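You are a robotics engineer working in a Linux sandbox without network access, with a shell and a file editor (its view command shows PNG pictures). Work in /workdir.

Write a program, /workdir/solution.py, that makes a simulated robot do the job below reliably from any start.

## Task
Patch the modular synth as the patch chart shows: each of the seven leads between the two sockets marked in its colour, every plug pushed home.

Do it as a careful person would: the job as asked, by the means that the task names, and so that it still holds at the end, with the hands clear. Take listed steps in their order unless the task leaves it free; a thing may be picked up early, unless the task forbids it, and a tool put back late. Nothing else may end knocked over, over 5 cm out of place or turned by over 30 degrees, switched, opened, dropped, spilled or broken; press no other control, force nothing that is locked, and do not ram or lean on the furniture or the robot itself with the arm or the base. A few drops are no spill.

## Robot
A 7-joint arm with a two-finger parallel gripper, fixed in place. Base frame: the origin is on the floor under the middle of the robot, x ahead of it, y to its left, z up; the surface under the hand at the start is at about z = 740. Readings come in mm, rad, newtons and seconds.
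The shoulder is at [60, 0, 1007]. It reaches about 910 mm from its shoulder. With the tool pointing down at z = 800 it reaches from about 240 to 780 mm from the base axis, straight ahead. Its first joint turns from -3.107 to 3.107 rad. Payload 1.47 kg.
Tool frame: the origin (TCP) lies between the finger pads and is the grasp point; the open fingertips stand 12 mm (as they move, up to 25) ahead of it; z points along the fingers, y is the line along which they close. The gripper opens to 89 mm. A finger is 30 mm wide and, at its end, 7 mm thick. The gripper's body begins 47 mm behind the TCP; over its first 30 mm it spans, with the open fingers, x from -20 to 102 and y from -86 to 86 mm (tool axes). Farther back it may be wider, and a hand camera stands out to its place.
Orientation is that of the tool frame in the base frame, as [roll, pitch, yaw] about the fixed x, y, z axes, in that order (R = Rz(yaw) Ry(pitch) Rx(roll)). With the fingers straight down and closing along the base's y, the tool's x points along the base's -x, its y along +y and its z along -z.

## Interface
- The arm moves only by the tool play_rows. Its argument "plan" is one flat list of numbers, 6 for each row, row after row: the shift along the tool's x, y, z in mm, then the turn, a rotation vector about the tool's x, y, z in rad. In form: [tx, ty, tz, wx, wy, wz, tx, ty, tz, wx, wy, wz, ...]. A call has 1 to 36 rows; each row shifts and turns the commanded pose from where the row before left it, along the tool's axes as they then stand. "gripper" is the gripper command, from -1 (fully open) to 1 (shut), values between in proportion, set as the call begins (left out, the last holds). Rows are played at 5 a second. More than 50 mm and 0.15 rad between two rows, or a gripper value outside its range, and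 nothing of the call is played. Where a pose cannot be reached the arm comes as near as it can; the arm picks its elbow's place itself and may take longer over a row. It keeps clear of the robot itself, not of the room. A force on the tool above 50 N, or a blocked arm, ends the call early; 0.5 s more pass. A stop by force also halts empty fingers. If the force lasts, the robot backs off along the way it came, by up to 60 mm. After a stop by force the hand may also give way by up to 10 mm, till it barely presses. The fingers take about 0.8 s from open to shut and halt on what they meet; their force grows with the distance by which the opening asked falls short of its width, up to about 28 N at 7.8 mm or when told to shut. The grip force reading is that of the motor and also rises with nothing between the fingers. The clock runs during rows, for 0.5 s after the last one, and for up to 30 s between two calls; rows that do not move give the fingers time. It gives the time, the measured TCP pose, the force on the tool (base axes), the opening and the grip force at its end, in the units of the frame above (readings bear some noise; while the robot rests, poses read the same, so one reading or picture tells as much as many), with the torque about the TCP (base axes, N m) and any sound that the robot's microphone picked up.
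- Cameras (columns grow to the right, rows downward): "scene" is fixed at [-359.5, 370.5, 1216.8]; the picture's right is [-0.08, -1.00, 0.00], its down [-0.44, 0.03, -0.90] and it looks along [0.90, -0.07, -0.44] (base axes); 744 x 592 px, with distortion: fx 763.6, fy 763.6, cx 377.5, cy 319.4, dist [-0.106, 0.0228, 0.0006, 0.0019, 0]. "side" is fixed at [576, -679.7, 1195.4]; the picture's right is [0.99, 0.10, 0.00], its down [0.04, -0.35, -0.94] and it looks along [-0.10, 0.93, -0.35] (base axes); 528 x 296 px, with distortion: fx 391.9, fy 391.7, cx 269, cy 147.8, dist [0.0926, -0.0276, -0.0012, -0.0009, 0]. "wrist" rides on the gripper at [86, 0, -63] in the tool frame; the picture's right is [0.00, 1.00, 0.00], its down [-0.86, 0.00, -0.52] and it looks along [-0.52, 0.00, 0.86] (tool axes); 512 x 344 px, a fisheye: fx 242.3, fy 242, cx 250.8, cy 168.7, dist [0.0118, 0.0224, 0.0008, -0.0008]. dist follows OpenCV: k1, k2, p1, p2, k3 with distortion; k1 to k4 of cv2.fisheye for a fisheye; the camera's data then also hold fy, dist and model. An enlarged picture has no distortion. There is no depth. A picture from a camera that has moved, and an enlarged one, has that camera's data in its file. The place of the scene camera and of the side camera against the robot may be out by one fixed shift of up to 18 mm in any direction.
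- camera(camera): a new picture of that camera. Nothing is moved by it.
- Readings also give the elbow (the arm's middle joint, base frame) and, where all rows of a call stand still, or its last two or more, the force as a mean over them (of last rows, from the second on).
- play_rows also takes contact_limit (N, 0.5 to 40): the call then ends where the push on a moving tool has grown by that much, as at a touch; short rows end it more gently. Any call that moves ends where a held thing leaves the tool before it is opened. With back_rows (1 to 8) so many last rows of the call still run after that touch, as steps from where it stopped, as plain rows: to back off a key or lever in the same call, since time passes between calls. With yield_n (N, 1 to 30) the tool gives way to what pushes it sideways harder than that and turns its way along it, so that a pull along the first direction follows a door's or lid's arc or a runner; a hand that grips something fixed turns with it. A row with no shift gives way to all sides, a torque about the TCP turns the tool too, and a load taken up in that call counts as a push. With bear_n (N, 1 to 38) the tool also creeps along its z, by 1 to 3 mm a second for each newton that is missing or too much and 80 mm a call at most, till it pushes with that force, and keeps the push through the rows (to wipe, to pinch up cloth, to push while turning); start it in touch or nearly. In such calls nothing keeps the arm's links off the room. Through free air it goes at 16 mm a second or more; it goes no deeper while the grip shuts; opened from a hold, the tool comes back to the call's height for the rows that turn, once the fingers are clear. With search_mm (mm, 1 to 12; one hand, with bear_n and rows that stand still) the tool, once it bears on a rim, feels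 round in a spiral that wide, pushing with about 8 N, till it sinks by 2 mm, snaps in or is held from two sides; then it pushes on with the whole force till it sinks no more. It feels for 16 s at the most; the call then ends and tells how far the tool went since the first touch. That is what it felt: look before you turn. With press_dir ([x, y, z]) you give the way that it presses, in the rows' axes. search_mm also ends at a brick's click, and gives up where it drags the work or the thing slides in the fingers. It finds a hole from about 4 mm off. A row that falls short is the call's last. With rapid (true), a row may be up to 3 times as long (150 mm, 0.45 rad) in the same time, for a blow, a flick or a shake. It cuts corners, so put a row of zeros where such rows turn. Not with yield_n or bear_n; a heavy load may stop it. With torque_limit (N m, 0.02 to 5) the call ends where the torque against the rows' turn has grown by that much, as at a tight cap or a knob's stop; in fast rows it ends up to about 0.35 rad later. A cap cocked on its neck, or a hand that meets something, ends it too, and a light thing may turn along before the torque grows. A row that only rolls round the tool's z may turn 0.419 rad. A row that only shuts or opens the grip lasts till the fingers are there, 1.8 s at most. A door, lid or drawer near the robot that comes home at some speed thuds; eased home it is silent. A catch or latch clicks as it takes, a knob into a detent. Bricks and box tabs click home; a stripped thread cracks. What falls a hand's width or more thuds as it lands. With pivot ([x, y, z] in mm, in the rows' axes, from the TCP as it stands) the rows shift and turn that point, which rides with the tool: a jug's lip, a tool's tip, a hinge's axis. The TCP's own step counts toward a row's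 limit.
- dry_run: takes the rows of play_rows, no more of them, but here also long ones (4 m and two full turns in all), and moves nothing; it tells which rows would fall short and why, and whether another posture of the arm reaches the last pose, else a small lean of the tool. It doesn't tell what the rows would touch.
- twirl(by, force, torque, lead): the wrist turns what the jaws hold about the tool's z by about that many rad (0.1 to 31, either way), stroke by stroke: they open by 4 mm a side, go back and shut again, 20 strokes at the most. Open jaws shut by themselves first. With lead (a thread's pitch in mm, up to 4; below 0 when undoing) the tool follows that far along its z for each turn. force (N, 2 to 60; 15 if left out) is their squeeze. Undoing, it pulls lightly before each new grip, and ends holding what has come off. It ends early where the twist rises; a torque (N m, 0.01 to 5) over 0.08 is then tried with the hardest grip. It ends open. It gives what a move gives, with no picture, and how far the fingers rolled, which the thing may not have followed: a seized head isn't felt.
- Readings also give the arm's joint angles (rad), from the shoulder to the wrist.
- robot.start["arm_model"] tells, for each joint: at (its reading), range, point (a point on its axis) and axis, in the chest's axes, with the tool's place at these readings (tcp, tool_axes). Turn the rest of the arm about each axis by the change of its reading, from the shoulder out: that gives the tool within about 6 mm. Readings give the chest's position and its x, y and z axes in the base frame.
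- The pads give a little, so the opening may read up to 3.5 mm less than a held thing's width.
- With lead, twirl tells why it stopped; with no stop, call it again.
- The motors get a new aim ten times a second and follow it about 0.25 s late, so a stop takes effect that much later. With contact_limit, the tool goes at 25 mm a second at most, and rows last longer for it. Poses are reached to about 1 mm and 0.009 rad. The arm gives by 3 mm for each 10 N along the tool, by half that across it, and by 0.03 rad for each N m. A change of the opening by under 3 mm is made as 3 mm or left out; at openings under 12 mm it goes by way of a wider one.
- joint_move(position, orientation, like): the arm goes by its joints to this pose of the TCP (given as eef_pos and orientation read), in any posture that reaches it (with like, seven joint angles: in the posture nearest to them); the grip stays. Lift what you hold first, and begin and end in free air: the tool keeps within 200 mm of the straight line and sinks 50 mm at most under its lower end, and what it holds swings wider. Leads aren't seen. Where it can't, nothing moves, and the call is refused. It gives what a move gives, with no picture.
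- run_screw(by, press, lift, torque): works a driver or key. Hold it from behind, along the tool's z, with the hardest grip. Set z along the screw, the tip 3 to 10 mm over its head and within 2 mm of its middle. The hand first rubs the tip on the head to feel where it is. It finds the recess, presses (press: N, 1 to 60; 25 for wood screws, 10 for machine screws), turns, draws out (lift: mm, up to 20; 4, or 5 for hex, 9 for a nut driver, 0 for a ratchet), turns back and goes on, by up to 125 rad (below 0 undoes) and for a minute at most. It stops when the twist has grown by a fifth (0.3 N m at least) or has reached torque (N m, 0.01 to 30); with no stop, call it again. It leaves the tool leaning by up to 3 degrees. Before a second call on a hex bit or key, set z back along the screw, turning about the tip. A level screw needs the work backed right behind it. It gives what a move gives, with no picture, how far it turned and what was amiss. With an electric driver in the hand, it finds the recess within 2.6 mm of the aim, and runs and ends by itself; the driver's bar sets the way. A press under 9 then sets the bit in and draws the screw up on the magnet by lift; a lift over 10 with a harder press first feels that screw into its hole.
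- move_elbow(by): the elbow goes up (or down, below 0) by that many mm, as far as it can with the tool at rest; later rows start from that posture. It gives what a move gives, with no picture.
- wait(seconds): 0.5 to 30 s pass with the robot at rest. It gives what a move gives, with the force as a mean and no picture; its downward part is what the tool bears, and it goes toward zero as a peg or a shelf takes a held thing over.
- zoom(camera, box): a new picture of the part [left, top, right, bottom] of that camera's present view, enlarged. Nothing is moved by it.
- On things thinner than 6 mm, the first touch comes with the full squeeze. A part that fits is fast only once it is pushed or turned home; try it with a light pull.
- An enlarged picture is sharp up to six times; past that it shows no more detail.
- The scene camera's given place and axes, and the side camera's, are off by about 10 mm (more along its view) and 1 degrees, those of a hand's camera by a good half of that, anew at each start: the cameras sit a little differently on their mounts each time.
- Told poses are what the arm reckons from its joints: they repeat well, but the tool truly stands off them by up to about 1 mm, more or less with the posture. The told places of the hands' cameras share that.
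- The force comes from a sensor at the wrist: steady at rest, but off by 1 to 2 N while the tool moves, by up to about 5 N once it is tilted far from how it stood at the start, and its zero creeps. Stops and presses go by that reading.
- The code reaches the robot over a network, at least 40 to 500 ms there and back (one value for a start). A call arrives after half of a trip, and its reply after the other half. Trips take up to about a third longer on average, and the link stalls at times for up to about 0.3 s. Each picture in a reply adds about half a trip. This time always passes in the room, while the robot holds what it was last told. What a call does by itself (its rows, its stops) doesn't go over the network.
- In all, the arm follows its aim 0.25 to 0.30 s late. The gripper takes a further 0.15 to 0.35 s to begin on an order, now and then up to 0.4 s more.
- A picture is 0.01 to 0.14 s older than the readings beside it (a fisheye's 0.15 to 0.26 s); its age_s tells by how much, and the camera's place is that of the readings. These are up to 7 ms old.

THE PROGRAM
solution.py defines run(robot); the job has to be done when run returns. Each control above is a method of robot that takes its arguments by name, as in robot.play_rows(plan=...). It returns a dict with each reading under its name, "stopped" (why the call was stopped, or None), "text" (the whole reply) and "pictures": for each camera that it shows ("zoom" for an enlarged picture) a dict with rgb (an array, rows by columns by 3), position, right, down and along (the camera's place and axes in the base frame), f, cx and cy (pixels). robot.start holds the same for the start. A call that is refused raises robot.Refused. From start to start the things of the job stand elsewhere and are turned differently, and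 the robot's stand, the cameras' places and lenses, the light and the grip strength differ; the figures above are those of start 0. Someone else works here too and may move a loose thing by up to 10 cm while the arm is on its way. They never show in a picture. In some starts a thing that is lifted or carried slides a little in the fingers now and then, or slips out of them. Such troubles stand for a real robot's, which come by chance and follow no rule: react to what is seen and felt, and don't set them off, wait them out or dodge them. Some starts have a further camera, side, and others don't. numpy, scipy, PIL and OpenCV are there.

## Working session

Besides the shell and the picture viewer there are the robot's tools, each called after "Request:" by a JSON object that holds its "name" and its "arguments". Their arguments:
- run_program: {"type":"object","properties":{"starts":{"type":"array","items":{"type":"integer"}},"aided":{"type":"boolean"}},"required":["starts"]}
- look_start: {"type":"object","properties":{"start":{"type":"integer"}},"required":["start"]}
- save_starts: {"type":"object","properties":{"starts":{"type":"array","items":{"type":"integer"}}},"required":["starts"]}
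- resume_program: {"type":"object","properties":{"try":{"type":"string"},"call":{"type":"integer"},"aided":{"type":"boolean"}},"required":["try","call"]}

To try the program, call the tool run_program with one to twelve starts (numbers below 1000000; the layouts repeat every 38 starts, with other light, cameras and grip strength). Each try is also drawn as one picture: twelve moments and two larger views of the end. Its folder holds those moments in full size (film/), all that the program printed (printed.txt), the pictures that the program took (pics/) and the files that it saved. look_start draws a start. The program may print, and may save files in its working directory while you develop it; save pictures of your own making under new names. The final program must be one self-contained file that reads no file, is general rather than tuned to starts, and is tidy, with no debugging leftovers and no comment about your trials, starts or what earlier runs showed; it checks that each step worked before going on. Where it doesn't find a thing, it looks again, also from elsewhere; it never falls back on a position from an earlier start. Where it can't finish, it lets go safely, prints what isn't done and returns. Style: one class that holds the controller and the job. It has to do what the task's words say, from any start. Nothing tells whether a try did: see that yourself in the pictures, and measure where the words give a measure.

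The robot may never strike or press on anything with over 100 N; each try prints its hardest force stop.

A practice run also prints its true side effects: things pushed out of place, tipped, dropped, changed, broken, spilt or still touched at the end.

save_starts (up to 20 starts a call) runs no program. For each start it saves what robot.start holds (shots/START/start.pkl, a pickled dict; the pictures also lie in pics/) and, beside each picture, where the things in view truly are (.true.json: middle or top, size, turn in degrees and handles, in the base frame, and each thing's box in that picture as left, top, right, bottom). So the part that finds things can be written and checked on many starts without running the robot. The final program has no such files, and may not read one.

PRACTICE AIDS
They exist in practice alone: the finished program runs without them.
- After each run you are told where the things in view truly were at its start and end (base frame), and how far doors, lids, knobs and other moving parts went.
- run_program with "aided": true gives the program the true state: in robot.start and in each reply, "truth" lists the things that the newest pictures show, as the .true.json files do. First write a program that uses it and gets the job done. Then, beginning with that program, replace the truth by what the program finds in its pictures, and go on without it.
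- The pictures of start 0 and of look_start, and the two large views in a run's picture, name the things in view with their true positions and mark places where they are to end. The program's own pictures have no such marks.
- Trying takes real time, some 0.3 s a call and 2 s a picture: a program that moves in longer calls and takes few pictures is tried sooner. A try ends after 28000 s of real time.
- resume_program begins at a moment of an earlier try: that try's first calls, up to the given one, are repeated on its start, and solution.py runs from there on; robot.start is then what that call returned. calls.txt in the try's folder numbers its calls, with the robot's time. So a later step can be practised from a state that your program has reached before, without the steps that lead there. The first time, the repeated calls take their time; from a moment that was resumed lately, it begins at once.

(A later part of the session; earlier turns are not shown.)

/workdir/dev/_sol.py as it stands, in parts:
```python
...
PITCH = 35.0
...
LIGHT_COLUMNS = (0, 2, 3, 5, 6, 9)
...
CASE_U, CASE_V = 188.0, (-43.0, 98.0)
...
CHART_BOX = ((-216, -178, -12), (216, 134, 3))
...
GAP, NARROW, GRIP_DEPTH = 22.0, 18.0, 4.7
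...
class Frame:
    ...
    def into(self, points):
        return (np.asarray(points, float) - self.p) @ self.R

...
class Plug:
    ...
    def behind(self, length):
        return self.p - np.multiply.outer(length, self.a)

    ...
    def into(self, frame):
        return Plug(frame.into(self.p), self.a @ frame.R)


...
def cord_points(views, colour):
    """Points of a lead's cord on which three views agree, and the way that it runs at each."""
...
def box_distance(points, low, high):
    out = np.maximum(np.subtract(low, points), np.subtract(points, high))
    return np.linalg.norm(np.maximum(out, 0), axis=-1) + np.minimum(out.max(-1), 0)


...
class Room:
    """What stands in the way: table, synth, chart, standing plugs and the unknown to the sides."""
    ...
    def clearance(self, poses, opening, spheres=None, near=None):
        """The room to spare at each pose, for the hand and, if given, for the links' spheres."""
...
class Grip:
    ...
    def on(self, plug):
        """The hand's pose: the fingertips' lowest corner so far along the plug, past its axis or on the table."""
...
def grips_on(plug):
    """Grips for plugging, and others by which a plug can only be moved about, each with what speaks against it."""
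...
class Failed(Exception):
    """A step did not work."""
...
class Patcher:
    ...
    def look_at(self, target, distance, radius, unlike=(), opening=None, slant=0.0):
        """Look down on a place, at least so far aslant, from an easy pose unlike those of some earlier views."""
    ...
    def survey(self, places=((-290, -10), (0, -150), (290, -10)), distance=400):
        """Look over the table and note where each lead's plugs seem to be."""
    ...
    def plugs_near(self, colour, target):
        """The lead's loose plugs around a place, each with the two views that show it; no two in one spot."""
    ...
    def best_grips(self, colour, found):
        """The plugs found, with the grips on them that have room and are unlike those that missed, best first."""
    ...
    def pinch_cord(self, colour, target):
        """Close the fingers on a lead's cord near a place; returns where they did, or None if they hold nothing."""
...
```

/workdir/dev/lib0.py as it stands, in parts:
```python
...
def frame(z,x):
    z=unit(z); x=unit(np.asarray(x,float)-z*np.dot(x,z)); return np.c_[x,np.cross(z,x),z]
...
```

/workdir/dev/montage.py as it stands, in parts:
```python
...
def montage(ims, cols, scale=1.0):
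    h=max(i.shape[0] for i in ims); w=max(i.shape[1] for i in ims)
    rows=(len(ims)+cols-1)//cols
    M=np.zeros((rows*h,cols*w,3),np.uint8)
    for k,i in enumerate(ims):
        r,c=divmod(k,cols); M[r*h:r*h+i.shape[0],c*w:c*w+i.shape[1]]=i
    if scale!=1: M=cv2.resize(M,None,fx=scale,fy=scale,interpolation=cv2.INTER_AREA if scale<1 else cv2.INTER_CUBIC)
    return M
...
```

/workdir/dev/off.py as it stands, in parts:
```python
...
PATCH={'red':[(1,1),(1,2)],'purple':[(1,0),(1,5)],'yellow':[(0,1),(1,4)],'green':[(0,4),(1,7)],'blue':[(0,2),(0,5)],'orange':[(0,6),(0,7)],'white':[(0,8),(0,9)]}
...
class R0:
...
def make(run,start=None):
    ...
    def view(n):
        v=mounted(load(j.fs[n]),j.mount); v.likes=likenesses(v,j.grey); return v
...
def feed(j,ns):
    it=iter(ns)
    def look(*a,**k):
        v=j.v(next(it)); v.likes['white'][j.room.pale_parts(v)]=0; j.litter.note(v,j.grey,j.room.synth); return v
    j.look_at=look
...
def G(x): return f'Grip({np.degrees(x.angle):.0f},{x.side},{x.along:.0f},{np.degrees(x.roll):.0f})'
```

Request:
{"name": "save_starts", "arguments": {"starts": [153]}}

```text
shots/153: start.pkl, pics/000_scene.true.json, pics/000_wrist.true.json, pics/000_side.true.json
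```

```bash
cd /workdir; grep -n "LIGHT_COLUMNS" src/*.py; grep -n "def socket_place" -A5 src/20_synth.py; cat > dev/t68.py <<'E'
import sys,time; sys.path.insert(0,'/workdir/dev')
from off import *
from montage import montage
whole=Room.pale_parts
def light(self,view):
    rays = view.rays(np.dstack(np.indices(view.rgb.shape[:2])[::-1]))
    def meets(plane):
        eye, ways = plane.into(view.frame.p), rays @ plane.R
        return eye[:2] + eye[2] / np.maximum(-ways[..., 2:], 1e-3) * ways[..., :2]
    panel=meets(self.synth)
    column=np.clip(np.round(panel[...,0]/PITCH+4.5),0,9)
    return ((box_distance(panel,(-CASE_U, CASE_V[0]), (CASE_U, CASE_V[1]))<0)&np.isin(column,LIGHT_COLUMNS))|(box_distance(meets(self.chart),CHART_BOX[0][:2], CHART_BOX[1][:2])<12)
def none(self,view): return np.zeros(view.rgb.shape[:2],bool)
if __name__=='__main__':
    j=make('067_start153'); syn=j.room.synth
    j.room.plugs=tuple(s for c in PATCH if c!='white' for s in PATCH[c])+((0,9),); j.doubt=0.5
    for name,f in (('whole',whole),('light',light),('none',none)):
        Room.pale_parts=f
        feed(j,(966,969,972)); found=j.plugs_near('white',None)
        print(name,[(syn.into(p.middle).round(),p.a@syn.R) for p,_ in found])
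        if found: print('  grips',[G(g) for _,g in j.best_grips('white',found)][:8])
    k=make('058_start176'); syn=k.room.synth
    k.room.plugs=tuple(s for c in PATCH if c!='white' for s in PATCH[c])
    for name,f in (('whole',whole),('light',light),('none',none)):
        Room.pale_parts=f
        for ns in ((37,41,45),(1163,1166,1170)):
            feed(k,ns); k.survey(); print(name,'hints',[syn.into(h).round() for h in k.hints['white']])
        for ns in ((1140,1143),(1173,1176,1179),(1182,1185,1188),(1223,1226,1229)):
            feed(k,ns)
            try: found=k.plugs_near('white',None)
            except StopIteration: found=[]
            print(name,ns,[(syn.into(p.middle).round(),p.a) for p,_ in found])
E
python3 dev/t68.py
```

```text
src/00_head.py:23:LIGHT_COLUMNS = (0, 2, 3, 5, 6, 9)
src/20_synth.py:19:    return np.where(np.isin(column, LIGHT_COLUMNS), 0.8, -1.2) * inside
src/25_chart.py:45:    places = [socket_place((0, column)) + [side, 0, 0] for column in LIGHT_COLUMNS for side in (-12, 12)]
whole []
light [(array([111.,  -2.,   9.]), array([ 0.52, -0.79, -0.32]))]
  grips []
none [(array([111.,  -2.,   9.]), array([ 0.52, -0.79, -0.32]))]
  grips []
whole hints [array([-213., -135.,  -48.]), array([228., 297., -48.])]
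whole hints [array([-219., -145.,  -48.])]
whole (1140, 1143) [(array([-217., -144.,  -48.]), array([ 0.34, -0.94, -0.01])), (array([-227., -132.,  -48.]), array([ 0.09, -1.  , -0.  ]))]
whole (1173, 1176, 1179) []
whole (1182, 1185, 1188) []
whole (1223, 1226, 1229) []
light hints [array([-213., -135.,  -48.]), array([228., 297., -48.]), array([-29.,  49.,   5.])]
light hints [array([-218., -145.,  -48.]), array([-26.,  45.,   5.])]
light (1140, 1143) [(array([-217., -144.,  -48.]), array([ 0.34, -0.94, -0.01])), (array([-227., -132.,  -48.]), array([ 0.09, -1.  , -0.  ]))]
light (1173, 1176, 1179) []
light (1182, 1185, 1188) []
light (1223, 1226, 1229) []
none hints [array([-213., -135.,  -48.]), array([144.,  74.,   5.]), array([-51.,  86.,   5.]), array([-152.,   86.,    5.]), array([-144.,    8.,    5.]), array([168., -28.,   5.]), array([ 14., -32.,   5.])]
none hints [array([-227., -131.,  -48.]), array([ 6., 81.,  5.]), array([-49.,   6.,   5.]), array([-100.,   73.,    5.]), array([142.,  51.,   5.]), array([ 55., -33.,   5.]), array([-171.,   78.,    5.])]
none (1140, 1143) [(array([-217., -144.,  -48.]), array([ 0.34, -0.94, -0.01])), (array([-227., -132.,  -48.]), array([ 0.09, -1.  , -0.  ]))]
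none (1173, 1176, 1179) []
none (1182, 1185, 1188) [(array([ 10., -32.,  10.]), array([-0.05,  0.5 , -0.86]))]
none (1223, 1226, 1229) [(array([ 65., -28.,   8.]), array([-0.51, -0.14, -0.85]))]
```

```bash
cd /workdir; cat > dev/t69.py <<'E'
import sys,time; sys.path.insert(0,'/workdir/dev')
from t68 import *
j=make('067_start153'); syn=j.room.synth
j.room.plugs=tuple(s for c in PATCH if c!='white' for s in PATCH[c])+((0,9),); j.doubt=0.5
Room.pale_parts=light
feed(j,(966,969,972)); plug=j.plugs_near('white',None)[0][0]; target=plug.behind(52)
print('plug',P(plug),'target',syn.into(target))
for cost,grip in grips_on(plug): pass
cl=[(j.room.clearance([g.on(plug)],GAP,near=plug.behind(60))[0],j.room.clearance([g.on(plug)],15,near=plug.behind(60))[0],G(g)) for _,g in grips_on(plug)]
print(sorted(cl)[::-1][:8])
def tr(pose,*a,**k): print('  pinch before',syn.into(pose.p),pose.R[:,2]@syn.R,syn.into(k['near'])); raise Failed('x')
j.travel=tr
ims=[]
for name,f in (('whole',whole),('light',light),('none',none)):
  Room.pale_parts=f
  for ns in ((966,969,972),(1024,1028,1031),(960,966,972)):
    feed(j,ns); views=[j.look_at() for _ in ns]; pts,ways=cord_points(views,'white')
    print(name,ns,len(pts),syn.into(pts)[::max(1,len(pts)//8)].round().astype(int).tolist() if len(pts) else '')
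    feed(j,ns)
    try: j.pinch_cord('white',target)
    except Failed as e: print('  ',e)
    if name=='light':
        for v in views:
            im=v.rgb[...,::-1].copy(); im[v.likes['white']>0.5]=(0,255,0); ims.append(im)
cv2.imwrite('/tmp/m137.png',montage(ims,3,0.8))
E
python3 dev/t69.py
```

```text
plug Plug([654.08 234.68 798.54],[-0.2  -0.93 -0.32] bottom 792.9) target [89.69 29.44 22.37]
[(np.float64(1.3323499694427872), np.float64(2.9235705976191753), 'Grip(45,1,19,-15)'), (np.float64(1.3323499694427872), np.float64(2.9235705976191753), 'Grip(45,-1,19,-15)'), (np.float64(1.3226665644819624), np.float64(4.47749228738121), 'Grip(60,1,22,-15)'), (np.float64(1.3226665644819624), np.float64(4.47749228738121), 'Grip(60,-1,22,-15)'), (np.float64(1.1173533776111206), np.float64(4.456023218372017), 'Grip(68,-1,28,-15)'), (np.float64(0.825377275085657), np.float64(1.6824533193077968), 'Grip(75,1,20,-15)'), (np.float64(0.825377275085657), np.float64(1.6824533193077968), 'Grip(75,-1,20,-15)'), (np.float64(0.5099794555105888), np.float64(3.87467140878349), 'Grip(75,1,27,-15)')]
whole (966, 969, 972) 0 
   the white lead cannot be reached
whole (1024, 1028, 1031) 0 
   the white lead cannot be reached
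whole (960, 966, 972) 51 [[149, 25, 73], [149, 23, 72], [150, 21, 71], [150, 17, 70], [151, 11, 68], [153, 5, 65], [154, -1, 63], [156, -7, 60], [158, -11, 56]]
   the white lead cannot be reached
light (966, 969, 972) 6 [[118, 33, -1], [118, 33, -1], [100, 14, 16], [100, 13, 16], [120, -7, 5], [120, -7, 6]]
   the white lead cannot be reached
light (1024, 1028, 1031) 2 [[112, 50, -5], [112, 48, -10]]
   the white lead cannot be reached
light (960, 966, 972) 29 [[149, 25, 73], [149, 24, 72], [149, 22, 72], [150, 18, 70], [151, 11, 67], [152, 6, 66], [154, 0, 63], [101, 1, 27], [102, 4, 20], [156, -8, 59]]
   the white lead cannot be reached
none (966, 969, 972) 27 [[149, 94, 10], [149, 84, 5], [17, 59, 0], [148, 13, 71], [148, 13, 71], [148, 9, 70], [102, 9, 16], [102, 8, 16], [155, -14, 58]]
  pinch before [132.23  52.32 122.83] [ 0.  0. -1.] [132.23  52.32  35.33]
   x
none (1024, 1028, 1031) 11 [[171, 166, 34], [167, 163, 17], [176, 156, 22], [134, 162, 18], [134, 162, 18], [145, 150, 62], [153, 143, 68], [141, 147, 66], [136, 58, 59], [136, 56, 59], [136, 55, 59]]
  pinch before [136.37  55.93 146.83] [ 0.  0. -1.] [136.37  55.93  59.33]
   x
none (960, 966, 972) 0 
   the white lead cannot be reached
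```

View /tmp/m137.png

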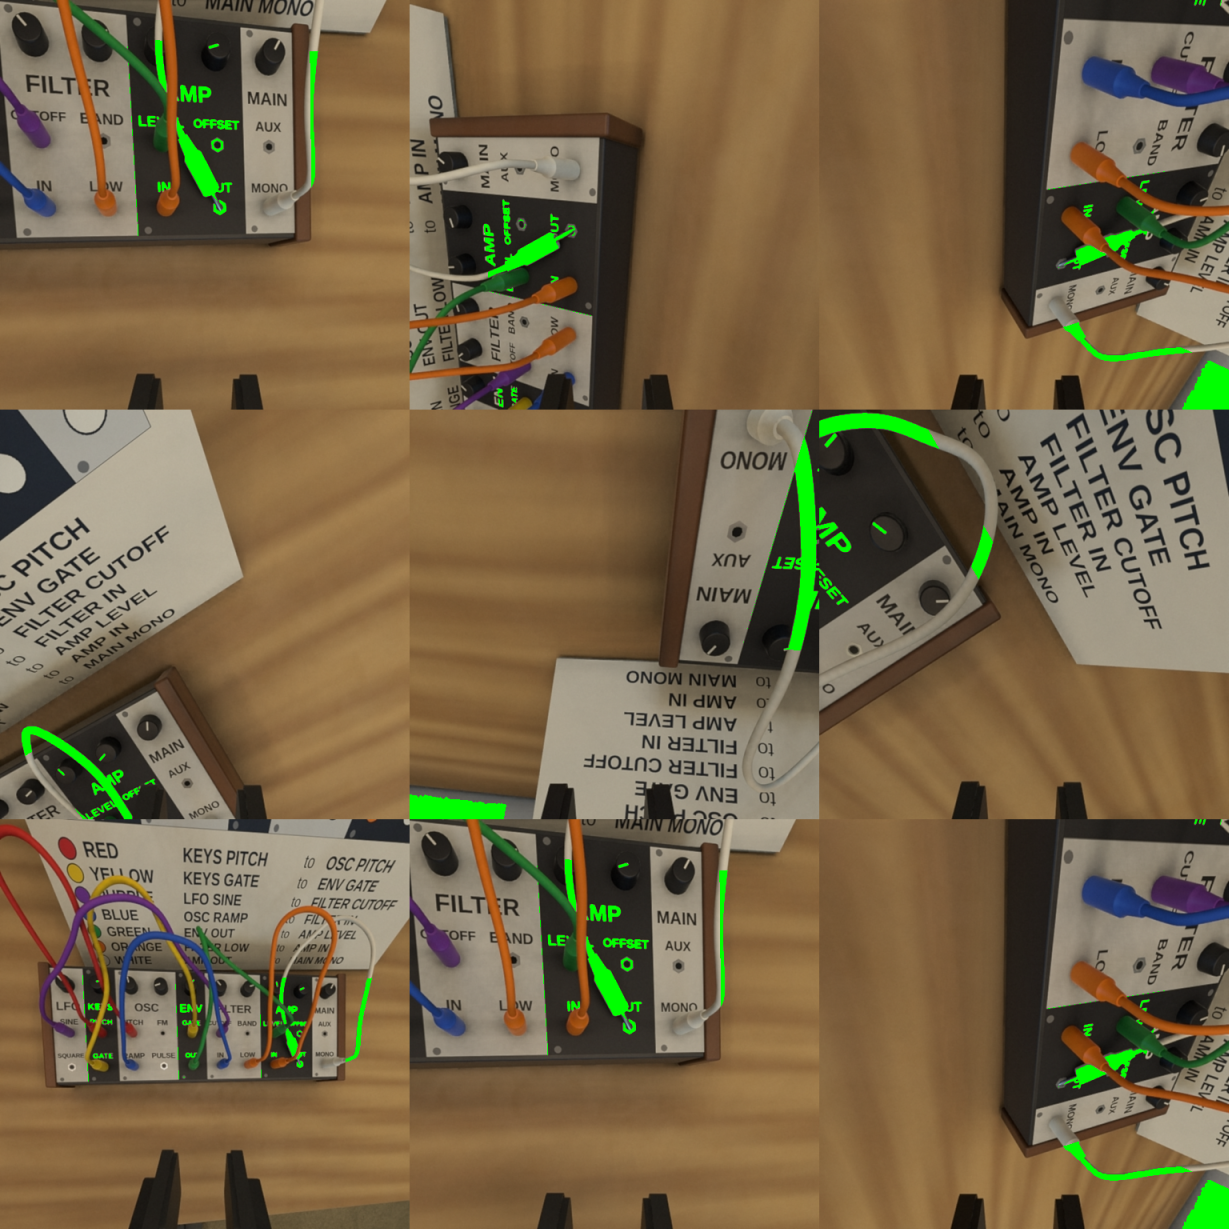

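```bash
cd /workdir && cmp solution.py dev/final_067.py && echo same; wc -l solution.py src/*.py; cat dev/t68.py; cat src/40_room.py
```

```text
same
  2306 solution.py
    78 src/00_head.py
   155 src/10_geom.py
   129 src/15_arm.py
   186 src/20_synth.py
    58 src/25_chart.py
   287 src/30_plugs.py
   163 src/40_room.py
   109 src/45_grips.py
   344 src/60_job.py
    94 src/62_find.py
   312 src/64_take.py
   290 src/66_plug.py
   101 src/68_main.py
  4612 total
import sys,time; sys.path.insert(0,'/workdir/dev')
from off import *
from montage import montage
whole=Room.pale_parts
def light(self,view):
    rays = view.rays(np.dstack(np.indices(view.rgb.shape[:2])[::-1]))
    def meets(plane):
        eye, ways = plane.into(view.frame.p), rays @ plane.R
        return eye[:2] + eye[2] / np.maximum(-ways[..., 2:], 1e-3) * ways[..., :2]
    panel=meets(self.synth)
    column=np.clip(np.round(panel[...,0]/PITCH+4.5),0,9)
    return ((box_distance(panel,(-CASE_U, CASE_V[0]), (CASE_U, CASE_V[1]))<0)&np.isin(column,LIGHT_COLUMNS))|(box_distance(meets(self.chart),CHART_BOX[0][:2], CHART_BOX[1][:2])<12)
def none(self,view): return np.zeros(view.rgb.shape[:2],bool)
if __name__=='__main__':
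    j=make('067_start153'); syn=j.room.synth
    j.room.plugs=tuple(s for c in PATCH if c!='white' for s in PATCH[c])+((0,9),); j.doubt=0.5
    for name,f in (('whole',whole),('light',light),('none',none)):
        Room.pale_parts=f
        feed(j,(966,969,972)); found=j.plugs_near('white',None)
        print(name,[(syn.into(p.middle).round(),p.a@syn.R) for p,_ in found])
        if found: print('  grips',[G(g) for _,g in j.best_grips('white',found)][:8])
    k=make('058_start176'); syn=k.room.synth
    k.room.plugs=tuple(s for c in PATCH if c!='white' for s in PATCH[c])
    for name,f in (('whole',whole),('light',light),('none',none)):
        Room.pale_parts=f
        for ns in ((37,41,45),(1163,1166,1170)):
            feed(k,ns); k.survey(); print(name,'hints',[syn.into(h).round() for h in k.hints['white']])
        for ns in ((1140,1143),(1173,1176,1179),(1182,1185,1188),(1223,1226,1229)):
            feed(k,ns)
            try: found=k.plugs_near('white',None)
            except StopIteration: found=[]
            print(name,ns,[(syn.into(p.middle).round(),p.a) for p,_ in found])


# ---------------------------------------------------------------- keeping clear of the room

def box_points(low, high, step):
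    """Points all over the faces of a box."""
    ticks = [np.linspace(a, b, int(np.ceil((b - a) / step)) + 1) for a, b in zip(low, high)]
    points = np.stack(np.meshgrid(*ticks), -1).reshape(-1, 3)
    return points[((points == low) | (points == high)).any(1)]


def box_distance(points, low, high):
    out = np.maximum(np.subtract(low, points), np.subtract(points, high))
    return np.linalg.norm(np.maximum(out, 0), axis=-1) + np.minimum(out.max(-1), 0)


def from_case(synth, points):
    """How far points are from the synth's case, seen from above."""
    return box_distance(synth.into(points)[..., :2], (-CASE_U, CASE_V[0]), (CASE_U, CASE_V[1]))


def hand_outline(opening):
    """Points on the hand, in the tool frame, and the room that each should have."""
    half = opening / 2
    fingers = np.vstack([box_points((-15, half, -10), (15, half + 8, CORNER[2]), 10),
                         box_points((-11, half, -25), (11, half + 16, 12), 16)])
    body = np.vstack([box_points(low, high, 22) for low, high in (
        ((-14, -max(54, half + 42), -75), (14, max(54, half + 42), -30)),
        ((-22, -53, -70), (22, 53, -42)), ((-32, -53, -110), (32, 53, -70)),
        ((-39, -50, -180), (39, 50, -110)), ((-58, -22, -122), (-30, 22, -72)),
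        ((40, -8, -122), (72, 8, -90)))])
    camera = CAMERA + box_points((-14, -14, -27), (14, 14, 0), 14) @ turn([0, CAMERA_TILT, 0]).T
    return (np.vstack([fingers, fingers * [1, -1, 1], body, camera]),
            np.repeat([0.0, 3.0, 7.0], [2 * len(fingers), len(body), len(camera)]))


def link_spheres(joint_points, tool_places):
    """Centres of spheres of LINK_RADIUS that cover forearm and wrist."""
    elbow, wrist, flange = joint_points[:, 3], joint_points[:, 5], joint_points[:, 6]
    back = unit(flange - tool_places)
    return np.stack([elbow + (wrist - elbow) * share for share in (0.3, 0.55, 0.8, 1.0)]
                    + [flange + back * 50, flange + back * 95], 1)


@dataclass
class Room:
    """What stands in the way: table, synth, chart, standing plugs and the unknown to the sides."""
    synth: Frame
    chart: Frame
    column: np.ndarray
    plugs: tuple = ()
    edge: Frame = None

    def distance(self, points, near=None):
        """How far points are from all but the table; around `near` nothing unknown stands."""
        local = self.synth.into(points)
        gap = np.minimum(box_distance(local, (-CASE_U, CASE_V[0], -99), (CASE_U, CASE_V[1], 0)),
                         box_distance(local, (-170, KNOB_V - 12, 0), (170, KNOB_V + 12, 20)))
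        gap = np.minimum(gap, box_distance(self.chart.into(points), *CHART_BOX) - 6)
        gap = np.minimum(gap, np.maximum(np.linalg.norm(points[..., :2] - self.column[:2], axis=-1) - 55,
                                         points[..., 2] - self.column[2] - 55))
        for socket in self.plugs:
            off = local - socket_place(socket)
            radial = np.linalg.norm(off[..., :2], axis=-1) - BARREL_RADIUS
            gap = np.minimum(gap, np.maximum(radial, off[..., 2] - PLUG_BACK - 4))
        aside = np.maximum(WORK_U - np.abs(local[..., 0]), points[..., 2] - TABLE - UNKNOWN_HEIGHT)
        if near is not None:
            aside = np.maximum(aside, 115 - np.linalg.norm((points - near)[..., :2], axis=-1))
        return np.minimum(np.minimum(gap, aside), WORK_V - local[..., 1])

    def clearance(self, poses, opening, spheres=None, near=None):
        """The room to spare at each pose, for the hand and, if given, for the links' spheres."""
        outline, room = hand_outline(opening)
        points = np.array([pose.out(outline) for pose in poses])
        gap = (np.minimum(self.distance(points, near), points[..., 2] - TABLE + 4) - room).min(1)
        if spheres is not None:
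            links = np.minimum(self.distance(spheres, near), spheres[..., 2] - TABLE)
            gap = np.minimum(gap, links.min(1) - LINK_RADIUS)
        return gap

    def from_loops(self, poses):
        """How far the hand is, at each pose, from where the cords of the standing plugs may loop."""
        outline = hand_outline(GAP)[0][::3]
        local = self.synth.into([pose.out(outline) for pose in poses])
        gap = np.full(len(poses), 200.0)
        for socket in self.plugs:
            radial = np.linalg.norm((local - socket_place(socket))[..., :2], axis=-1)
            gap = np.minimum(gap, np.maximum(radial - LOOP_RADIUS, local[..., 2] - LOOP_HEIGHT).min(1))
        return gap

    def on_table(self, points):
        """How far places are within the free part of the table."""
        level = points * [1, 1, 0] + UP * (TABLE + 45)
        return np.minimum(self.distance(level), self.edge.into(level)[..., 1])

    def hides(self, eye, point):
        line = point + np.linspace(0.06, 1, 40)[:, None] * (eye - point)
        return self.distance(line, point).min() < 0

    def pale_parts(self, view):
        """Where a view shows the synth's panel or the chart, before which a white lead cannot be made out."""
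        rays = view.rays(np.dstack(np.indices(view.rgb.shape[:2])[::-1]))

        def beside(plane, low, high):
            eye, ways = plane.into(view.frame.p), rays @ plane.R
            return box_distance(eye[:2] + eye[2] / np.maximum(-ways[..., 2:], 1e-3) * ways[..., :2], low, high)

        return ((beside(self.synth, (-CASE_U, CASE_V[0]), (CASE_U, CASE_V[1])) < 0)
                | (beside(self.chart, CHART_BOX[0][:2], CHART_BOX[1][:2]) < 12))


def glide(start, goal, count=None):
    """Poses straight from start to goal, so many or a row apart."""
    twist = turn_between(start.R, goal.R)
    count = count or int(max(np.linalg.norm(goal.p - start.p) / 45, np.linalg.norm(twist) / 0.135)) + 1
    return [Frame(start.p + (goal.p - start.p) * share, turn(twist * share) @ start.R)
            for share in np.arange(1, count + 1) / count]


def rows_along(start, poses):
    rows = []
    for pose in poses:
        rows.append(np.r_[start.into(pose.p), turn_between(start.R, pose.R) @ start.R])
        start = pose
    return rows


class Litter:
    """A map of where each lead was last seen to lie on the table."""
    CELL, LOW, HIGH = 4.0, np.array([-200.0, -800.0]), np.array([900.0, 800.0])

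    def __init__(self):
        columns, rows = ((self.HIGH - self.LOW) / self.CELL).astype(int)
        self.maps = {colour: np.zeros((rows, columns), bool) for colour in COLOURS}

    def note(self, view, grey, synth):
        """Bring the map up to date wherever a view shows the table."""
        grid = plane_grid(upright(0, 0, TABLE + 3, 0), *(np.arange(low, high, self.CELL)
                                                         for low, high in zip(self.LOW, self.HIGH)))
        rgb, valid = view.sample(grid)
        valid &= rgb.sum(-1) > 0.25 * grey.sum()
        for height in np.linspace(0, PANEL_HEIGHT, 5):
            valid &= from_case(synth, grid + (view.frame.p - grid) * height / (view.frame.p[2] - TABLE)) > 1
        for colour, like in view.likes.items():
            self.maps[colour][valid] = view.sample(grid, cv2.dilate(like, np.ones((3, 3))))[0][valid] > 0.6

    def places(self, colour):
        """Where a lead lies; wide patches of its colour are something else."""
        wide = ndimage.binary_dilation(ndimage.binary_opening(self.maps[colour], np.ones((7, 7))), iterations=4)
        cells = self.LOW + self.CELL * np.argwhere(self.maps[colour] & ~wide)[:, ::-1]
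        return np.column_stack([cells, np.full(len(cells), TABLE)])

    def bend(self, colour, plug):
        """1 if, looking the way its pin points, most of a plug's lead lies to its left, else -1."""
        offsets = self.places(colour) - plug.middle
        near = offsets[np.linalg.norm(offsets, axis=1) < 180]
        return 1 if (near @ np.cross(UP, plug.a)).sum() > 0 else -1

    def at(self, points, but):
        """Whether any lead but one lies at these points."""
        others = np.any([seen for colour, seen in self.maps.items() if colour != but], 0)
        cells = np.round((points[..., :2] - self.LOW) / self.CELL).astype(int)
        return others[np.clip(cells[..., 1], 0, len(others) - 1), np.clip(cells[..., 0], 0, others.shape[1] - 1)]
```

```bash
cd /workdir && cat src/45_grips.py src/64_take.py
```

```text
# ---------------------------------------------------------------- grips

def lowest_corner(pose):
    """The height of the lowest corner of the fingertips, opened for a plug."""
    return pose.out([[x, y * (GAP / 2 + 7), CORNER[2]] for x in (-15, 15) for y in (-1, 1)])[:, 2].min()


@dataclass(frozen=True)
class Grip:
    """How the hand holds a barrel: at an angle to it, the camera on the pin's side (1) or the cord's."""
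    angle: float
    side: int
    along: float
    roll: float = 0.0

    @property
    def for_plugging(self):
        return replace(self, roll=0.0) in PLUGGING

    @property
    def steep(self):
        """The like grip with the hand more nearly upright, to lay the plug down with."""
        return replace(self, angle=np.clip(self.angle, *np.radians([60, 120])), roll=0.0)

    def down(self, plug):
        return turn(plug.a * self.roll) @ unit(plug.a * plug.a[2] - UP)

    def on(self, plug):
        """The hand's pose: the fingertips' lowest corner so far along the plug, past its axis or on the table."""
        eased = Plug(plug.p, unit(plug.a * [1, 1, 0.5])) if plug.on_table else plug
        down, c, s = self.down(eased), np.cos(self.angle), np.sin(self.angle)
        R = axes(eased.a * c + down * s, self.side * (eased.a * s - down * c))
        corner = CORNER * [self.side * (1 if c >= 0 else -1), 1, 1]
        pose = Frame(plug.behind(self.along) + GRIP_DEPTH * down - R @ corner, R)
        if plug.on_table:
            return pose.shifted(UP * (TABLE + BARREL_RADIUS - GRIP_DEPTH - lowest_corner(pose)))
        return pose

    def before(self, plug):
        """The pose from which the hand takes a last look and closes in."""
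        pose = self.on(plug)
        return pose.shifted(-45 * pose.R[:, 2] - 10 * self.down(plug))


def centred(angle):
    """How far along a plug the fingertips' lowest corner is when the pads are centred on its barrel."""
    slope = np.tan(angle)
    return BARREL_LENGTH / 2 + np.clip(GRIP_DEPTH * (slope - 1 / slope) / 2, -15, 15)


PLUGGING = [Grip(np.radians(angle), -1, 28.0) for angle in (75, 79, 68)]


AS_TAKEN = Plug(np.array([-13.5, 0.0, 28.5]), np.array([-np.sin(PLUGGING[0].angle), 0.0, np.cos(PLUGGING[0].angle)]))


def presenting(held, tip, camera):
    """The hand's pose, at this heading, in which a held plug stands upright with its tip at a place."""
    R = leaning(camera, min(np.arccos(held.a[2]), FLATTEST))
    R = turn(heading(camera) * (np.cross(R @ held.a, -UP) @ heading(camera))) @ R
    return Frame(tip - R @ held.tip, R)


def carrying(held, middle, camera):
    """The hand's pose, at this heading, in which a held plug lies level about a place."""
    R = leaning(camera, np.arccos(held.a[2]) - np.pi / 2)
    return Frame(middle - R @ held.middle, R)


def pushing(shoulder, camera):
    """The hand's pose with the fingers' lower edges just behind the barrel of a standing plug."""
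    R = leaning(camera, PLUGGING[0].angle)
    return Frame(shoulder + UP * (BARREL_LENGTH + 4) - R @ LEDGE, R)


def grips_on(plug):
    """Grips for plugging, and others by which a plug can only be moved about, each with what speaks against it."""
    rolls = np.radians([0, -8, 8] if plug.on_table else [0, -15, 15, -35, 35, -60, 60, -90, 90])
    grips = list(zip((0.0, 0.3, 0.5), PLUGGING)) + [
        (3 + 0.8 * np.cos(angle) ** 2 + 0.04 * shift, Grip(angle, side, centred(angle) + shift))
        for angle, shift, side in product(np.radians([45, 60, 75, 89, 105, 120, 135]), (0, 7), (1, -1))]
    return [(cost + abs(roll) * (5 if plug.on_table else 0.4), replace(grip, roll=roll))
            for (cost, grip), roll in product(grips, rolls)]


def underfoot(views, pose):
    """How much of any lead lies where the fingers of this pose come down."""
    x, y = np.meshgrid(np.linspace(-15, 15, 11), [-19, -15, -11.5, -8.5, 8.5, 11.5, 15, 19])
    ends = pose.out(np.stack([x, y, np.full_like(x, CORNER[2])], -1)).reshape(-1, 3)
    lowest = ends[:, 2].min()
    backs = ends[ends[:, 2] < lowest + 1] - np.array([3, 6, 9, 12])[:, None, None] * pose.R[:, 2]
    points = np.vstack([ends, *backs])
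    points = points[points[:, 2] < lowest + 6] * [1, 1, 0] + UP * (lowest + 3)
    seen = [np.max([view.sample(points[None], like)[0] for like in view.likes.values()], 0) for view in views]
    return np.sqrt(6 * np.min(seen, 0).mean())


def lead_order(patch):
    """The leads in an order that fills a back socket, where possible, before the one in front of it."""
    order, left = [], dict(patch)
    while left:
        waiting = {socket for pair in left.values() for socket in pair}
        order.append(min(left, key=lambda name: (
            sum((1, column) in waiting - set(left[name]) for row, column in left[name] if row == 0),
            -sum(row for row, _ in left[name]), max(column for _, column in left[name]))))
        del left[order[-1]]
    return order

    # ------------------------------------------------------------ taking a plug

    def awkwardness(self, poses, opening, near=None):
        """The strain of the easiest posture at each pose; infinite where there is no room."""
        cost = np.full(len(poses), np.inf)
        free = np.flatnonzero(self.room.clearance(poses, opening, near=near) > 1) if poses else []
        if len(free):
            postures, strain = self.chain.postures([poses[k] for k in free])
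            cost[free] = np.where(self.spare(postures, opening, near) > 1, strain, np.inf)
        return cost

    def best_grips(self, colour, found):
        """The plugs found, with the grips on them that have room and are unlike those that missed, best first."""
        options = []
        for plug, views in found:
            grips, later = grips_on(plug), 0.0
            if self.trapped(colour, plug):
                grips = [(cost - 1 + 2 * np.cos(grip.angle) ** 2, grip)
                         for cost, grip in grips if not grip.for_plugging]
                later = min(2.0, from_case(self.room.synth, plug.middle) / 40)
            elif self.is_free(colour):
                later = min(3.5, self.firsts[self.litter.bend(colour, plug)][0] - min(self.firsts.values())[0])
            poses = [grip.on(plug) for _, grip in grips]
            strains = np.maximum(self.awkwardness(poses, GAP, plug.behind(60)),
                                 self.awkwardness([grip.before(plug) for _, grip in grips], GAP, plug.behind(60)))
            for (cost, grip), pose, strain in zip(grips, poses, strains):
                if strain < 3:
                    cost += strain + later + 3 * underfoot(views, pose) + 0.3 * (not plug.on_table)
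                    cost += sum(2.2 * alike(pose, missed) for missed in self.missed)
                    options.append((cost + min(self.doubt, 1) * self.random.random(), plug, grip))
        return [option[1:] for option in sorted(options, key=lambda option: option[0]) if option[0] < 7]

    def close_on(self, colour, plug, pose, grip):
        """Close the fingers on a plug; one that is off the table and caught by its neck can at least be laid down."""
        self.play([np.zeros(6)] * 2, opening=0)
        if not (8.5 if plug.on_table else 5) < self.opening < 12:
            raise Failed(f"the fingers did not close on the {colour} plug's barrel")
        self.grip = grip if self.opening > 8.5 else replace(grip, along=grip.along + 5)
        plug = plug.into(pose)
        self.held = Plug(plug.p * [1, 0, 1], unit(plug.a * [1, 0, 1]))

    def draw_near(self, options):
        """Go to before the first of some plugs and grips that there is a way to, and return these."""
        for plug, grip in options[:8]:
            with suppress(NoWay):
                self.travel(grip.before(plug), GAP, near=plug.behind(60))
                return plug, grip
        raise NoWay("there is no way to the plug")

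    def seen_anew(self, colour, plug, spread):
        """A plug that the hand is near to, as it is seen now, or None; it may have moved by about a spread."""
        view = self.picture(plug.middle, 42)
        prior = near_to(plug, view.frame.p, spread, 0.04 * spread)
        seen, share = fit_plug([view], colour, plug, prior, (5.0, 2.5, 1.2))
        if share < 0.45 or np.linalg.norm(seen.middle - plug.middle) > 7 * spread:
            return None
        return seen if seen.on_table == plug.on_table else Plug(seen.p * [1, 1, 0] + plug.p * UP, plug.a)

    def grasp(self, colour, plug, grip):
        """Close in on a plug, following it if it gives way; feel for what it lies on, and close the fingers on it."""
        self.play([np.zeros(6)])
        seen = self.seen_anew(colour, plug, 1.0)
        if not seen and not self.doubt:
            raise Failed(f"the {colour} plug is not seen where it was")
        for _ in range(3):
            plug = seen or plug
            pose, down = grip.on(plug), -UP if plug.on_table else grip.down(plug)
            if self.room.clearance([pose], GAP, near=plug.behind(60))[0] < -2:
                raise Failed(f"there is no room at the {colour} plug")
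            self.nudge(pose.shifted(-16 * down), 1.5)
            self.shift(pose.p - 6 * down - self.tool.p, still=1)
            seen = self.seen_anew(colour, plug, 2.0)
            if not seen or np.linalg.norm(seen.behind(20) - plug.behind(20)) < 4.5:
                break
        touched = self.feel(down, 9 if plug.on_table else 6, step=1.2)
        if (pose.p - self.tool.p) @ down > 3.2:
            raise Failed(f"the fingers met something beside the {colour} plug")
        if touched:
            self.shift(-0.7 * down)
        self.close_on(colour, plug, pose, grip)

    def in_loops(self, pose):
        """Whether the cord of a patched lead could be looped over the hand's camera in this pose."""
        camera = self.room.synth.into(pose.out(CAMERA))
        return any(sum(np.linalg.norm(camera - socket_place(socket) - UP * PLUG_BACK) for socket in pair) < CORD
                   for pair in self.patch.values() if set(pair) <= set(self.room.plugs))

    def slip_loops(self):
        """Rise by feel out of the reach of the patched leads; returns whether the hand is free of them.

        A loop that holds the camera goes slack as the hand sinks again, and slips off as it backs away.
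        """
        level, back = self.tool.p[2] + 5, -heading(stance(self.tool.R)[2])
        for limit in (4, 6, 10):
            height = next(up for up in range(0, 400, 10) if not self.in_loops(self.tool.shifted(UP * up)))
            if not height or not self.shift(UP * height, contact_limit=limit):
                return True
            self.shift(UP * min(0, level - self.tool.p[2]))
            self.shift(70 * back, contact_limit=limit)
        return False

    def release(self):
        """Open the fingers and draw them back."""
        self.play([np.zeros(6)] * 3, opening=GAP)
        self.held = None
        self.slip_loops()
        self.follow(glide(self.tool, self.tool.shifted(UP * 16))
                    + glide(self.tool.shifted(UP * 16), self.tool.shifted(UP * 40 - 30 * self.tool.R[:, 2])))

    def holding_at(self, place, R):
        return Frame(place - R @ self.held.middle, R)

    def lift(self):
        """Raise the plug that was just taken."""
        low = self.tool.p[2]
        if not self.slip_loops():
            self.held = None
            raise Failed("a cord holds the hand")
        if self.tool.p[2] < low + 45:
            self.drag([self.tool.shifted(UP * 30 - 25 * self.tool.R[:, 2])], 10)

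    def hoist(self):
        """Lift the whole lead by the held plug, and take it around the synth to its front."""
        synth, edge, R = self.room.synth, self.room.edge, leaning(stance(self.tool.R)[2], 0)
        above = self.tool.out(self.held.middle) * [1, 1, 0]
        above = above + edge.R[:, 1] * max(0, 90 - edge.into(above)[1])
        above = above * np.clip(np.linalg.norm(above), 290, 620) / np.linalg.norm(above) + UP * (TABLE + HANGING)
        self.travel(self.holding_at(above, R), near=self.here)
        u, v, w = synth.into(above)
        if v > -90 and abs(u) > 150:
            with suppress(NoWay):
                self.travel(self.holding_at(synth.out([np.sign(u) * max(abs(u), 250), -130, w]), R))

    def lay_out(self, landing, goal, R):
        """Let the other plug of a free lead come down at a landing, and draw the held one on toward a goal."""
        self.hoist()
        for share, height, pause in DESCENT:
            place = (landing + share * (goal - landing)) * [1, 1, 0] + UP * (TABLE + height)
            with suppress(NoWay):
                self.travel(self.holding_at(place, R), tethered=share > 0)
            if pause:
                self.note(self.robot.wait(seconds=pause))

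    def spread(self):
        """Let the held lead hang free and draw it out along the synth's front, so that its plugs come apart."""
        along = self.room.synth.R[:, 0]
        way = 1 if self.held.out_of(self.tool).a @ along < 0 else -1
        landing = self.landing((0, 4), way)
        self.lay_out(landing, landing - 300 * way * along, leaning(stance(self.tool.R)[2], 0))

    def draw_out(self, colour, side):
        """Draw the held plug slantwise away from a corner of the case, till its cord is out from under it."""
        synth, plug = self.room.synth, self.held.out_of(self.tool)
        corner, way = synth.out([side * CASE_U, CASE_V[0], -PANEL_HEIGHT]), synth.R @ [0.6 * side, -0.8, 0]
        slack = max(75, np.linalg.norm(plug.middle - corner) - 40)
        routes = []
        for share in (1, 0.7, 0.4, 0):
            R = turn(UP * share * wrapped(bearing_of(way) - bearing_of(plug.a))) @ self.tool.R
            routes.append([self.tool.shifted(UP * 12 - 15 * synth.R[:, 1])]
                          + [self.holding_at(corner + length * way + UP * height, R)
                             for length, height in ((slack, 40), (slack + 120, 60))])
        self.draws += 1
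        self.litter.maps[colour][:] = False
        self.drag(routes[self.first_passable(routes) or 0], 16)

    def handy_spots(self, colour):
        """Ways for the held plug to lie, near by but not as before, in which it can be taken for plugging."""
        synth, anchor, now = self.room.synth, self.anchor(colour), self.held.out_of(self.tool)
        u, v, angle = (ticks.ravel() for ticks in np.meshgrid(
            np.arange(-340, 341, 20), np.arange(-240, 81, 20), np.radians(np.arange(0, 360, 20))))
        p, a = synth.out(np.column_stack([u, v, 0 * u + BARREL_RADIUS - PANEL_HEIGHT])), way_of(angle, 0 * u)

        def around(alongs, acrosses):
            along, across = (ticks.reshape(-1, 1, 1) for ticks in np.meshgrid(alongs, acrosses))
            return p - along * a + across * np.cross(UP, a)

        radii = np.hypot(p[:, 0], p[:, 1])
        costs = (12 * self.litter.at(around(np.arange(-10, 45, 6), np.arange(-21, 22, 6)), colour).mean(0)
                 + np.maximum(0, 45 - self.room.on_table(around([-10, 40], [0])).min(0)) / 8
                 + np.abs(radii - np.clip(radii, 330, 640)) / 30
                 + np.linalg.norm((p - now.p)[:, :2], axis=1) / 200 + self.doubt * self.random.random(len(p)))
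        costs += sum(2.5 * np.exp(-(np.linalg.norm(p - spot.p, axis=1) / 70) ** 2) for spot in self.laid)
        if anchor is None:
            costs += 1 - a @ now.a + np.maximum(0, 10 - self.room.on_table(around([90, 150], [-40, 40])).min(0)) / 15
        else:
            cord = p - PLUG_BACK * a - anchor
            length = np.linalg.norm(cord, axis=1)
            costs += np.abs(length - TETHER + 20) / 40 + 9 * (length > TETHER) + 1 - (unit(cord) * a).sum(1)
        best = np.concatenate([np.argsort(costs + 99 * (angle != each))[:16] for each in np.unique(angle)])
        spots = [Plug(p[k], a[k]) for k in best]
        laying, taking = (self.awkwardness([grip.on(spot) for spot in spots], GAP + 12)
                          for grip in (self.grip.steep, PLUGGING[0]))
        costs = costs[best] + laying + np.minimum(6, taking)
        if not np.isfinite(costs).any():
            raise NoWay(f"there is no room to lay the {colour} plug down")
        return [spots[k] for k in np.argsort(costs) if np.isfinite(costs[k])]

    def lay_down(self, colour):
        """Set the held plug down on a handy spot; in a firm grip it goes there by feel, if it can."""
        height = 45 if self.is_free(colour) else 90
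        self.drag([self.tool.shifted(UP * max(0, TABLE + height + 35 - self.tool.p[2]))], 10)
        spots = self.handy_spots(colour)
        poses = [self.grip.steep.on(spot) for spot in spots]
        poses = [pose.shifted(UP * max(0, TABLE - self.held.out_of(pose).bottom)) for pose in poses]
        routes = [[pose.shifted(UP * height), pose.shifted(UP * 25)] for pose in poses]
        choice = None if self.grip.for_plugging else self.first_passable(routes)
        if choice is None:
            choice = 0
            for pose in routes[0]:
                self.travel(pose, near=self.here, tethered=True)
        else:
            self.drag(routes[choice], 10)
        self.hints[colour] = [spots[choice].middle]
        self.laid.append(spots[choice])
        self.drag([poses[choice].shifted(UP * 6)], 10)
        self.feel(-UP, 9, step=1.5)

    def pinch_cord(self, colour, target):
        """Close the fingers on a lead's cord near a place; returns where they did, or None if they hold nothing."""
        anchor, views, options = self.anchor(colour), [], []
        for _ in range(3):
            views.append(self.look_at(target, 300, 170, views, GAP))
        for point, way in zip(*cord_points(views, colour)):
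            tips = point * [1, 1, 0] + UP * max(point[2] - 8, TABLE + 1)
            plumb = leaning(bearing_of(way), 0)
            crowded = underfoot(views, Frame(tips - plumb[:, 2] * CORNER[2], plumb))
            for camera, roll in product(bearing_of(way) + np.array([0, np.pi]), (0, -0.25, 0.25)):
                R = turn(heading(camera) * roll) @ leaning(camera, 0)
                pose = Frame(tips - R[:, 2] * CORNER[2], R)
                cost = np.linalg.norm(point - target) / 60 + 2 * abs(roll) + self.doubt * self.random.random()
                cost += 3 * crowded + sum(2.2 * alike(pose, missed) for missed in self.missed)
                if anchor is None or np.linalg.norm(point - anchor) > 70:
                    options.append((cost, point, pose.shifted(UP * max(0, TABLE + 1 - lowest_corner(pose)))))
        costs = [cost for cost, _, _ in options] + self.awkwardness([pose for _, _, pose in options], GAP + 8, target)
        if not np.isfinite(costs).any():
            raise Failed(f"the {colour} lead cannot be reached")
        _, point, pose = options[costs.argmin()]
        self.travel(pose.shifted(-70 * pose.R[:, 2]), GAP, near=point)
        self.nudge(pose.shifted(-12 * pose.R[:, 2]), 2.0)
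        self.feel(pose.R[:, 2], 13, step=1.5)
        self.play([np.zeros(6)] * 2, opening=0)
        if self.opening > 0.7:
            return point
        self.missed.append(pose)
        return None

    def draw_cord(self, colour, point):
        """Draw the cord that is pinched at a point out before the synth."""
        synth, anchor = self.room.synth, self.anchor(colour)
        local = synth.into(point)
        if anchor is None:
            goal = [np.clip(local[0], -200, 200), -170]
            self.drag([self.tool.shifted(UP * 110)], 8)
            self.travel(self.tool.shifted(UP * 130), near=point)
            self.travel(self.tool.shifted(synth.out([*goal, 0]) - synth.out([*local[:2], 0])), tethered=True)
        else:
            root = synth.into(anchor)[:2]
            span = np.clip(np.linalg.norm(local[:2] - root), 150, 200)
            goal = root + span * unit(unit(local[:2] - root) + [0, -2.0])
            self.shift(UP * max(15, 45 - local[2]), contact_limit=4)
            self.shift(synth.out([*goal, 0]) - synth.out([*local[:2], 0]), contact_limit=4)
        if synth.into(self.tool.p)[1] < CASE_V[0] - 55:
            self.shift(UP * (TABLE + 18 - lowest_corner(self.tool)), contact_limit=4)

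    def tug(self, colour, target):
        """Move a lead by its cord, taking it near a plug that the fingers cannot get at."""
        point = self.pinch_cord(colour, target)
        self.hints[colour] = []
        if point is not None:
            self.draw_cord(colour, point)
            self.hints[colour] = [self.tool.p * [1, 1, 0] + UP * TABLE]
        self.release()

    def crowd(self, colour, found, point, reach):
        """Whether both plugs of a free lead are found within a reach of a point."""
        return self.is_free(colour) and sum(plug.distance(point) < reach for plug, _ in found) > 1

    def take(self, colour):
        """Get a plug of this lead into the grip for plugging."""
        for attempt in range(4):
            found = self.locate(colour)
            options = self.best_grips(colour, found)
            if not options or (attempt < 2 and self.crowd(colour, found, options[0][0].middle, 16)):
                self.tug(colour, found[0][0].behind(52) if found else self.likely_place(colour))
                continue
            plug, grip = self.draw_near(options)
            self.missed.append(grip.on(plug))
            self.grasp(colour, plug, grip)
            self.missed.pop()
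            if self.grip.for_plugging:
                return
            side = self.trapped(colour, plug)
            if side:
                self.draw_out(colour, side)
            else:
                self.lift()
                if self.crowd(colour, found, plug.back, 22):
                    self.spread()
            self.lay_down(colour)
            self.release()
            if side:
                self.check_synth()
        raise Failed(f"the {colour} plug could not be taken")

    def check_held(self, spreads):
        """See how the held plug sits in the fingers now; returns whether it was seen."""
        guess = self.held.out_of(self.tool)
        plug, plain = fit_rims(self.picture(guess.behind(8), 22), guess, spreads)
        if plain > 0.5:
            self.held = plug.into(self.tool)
        return plain > 0.5
```

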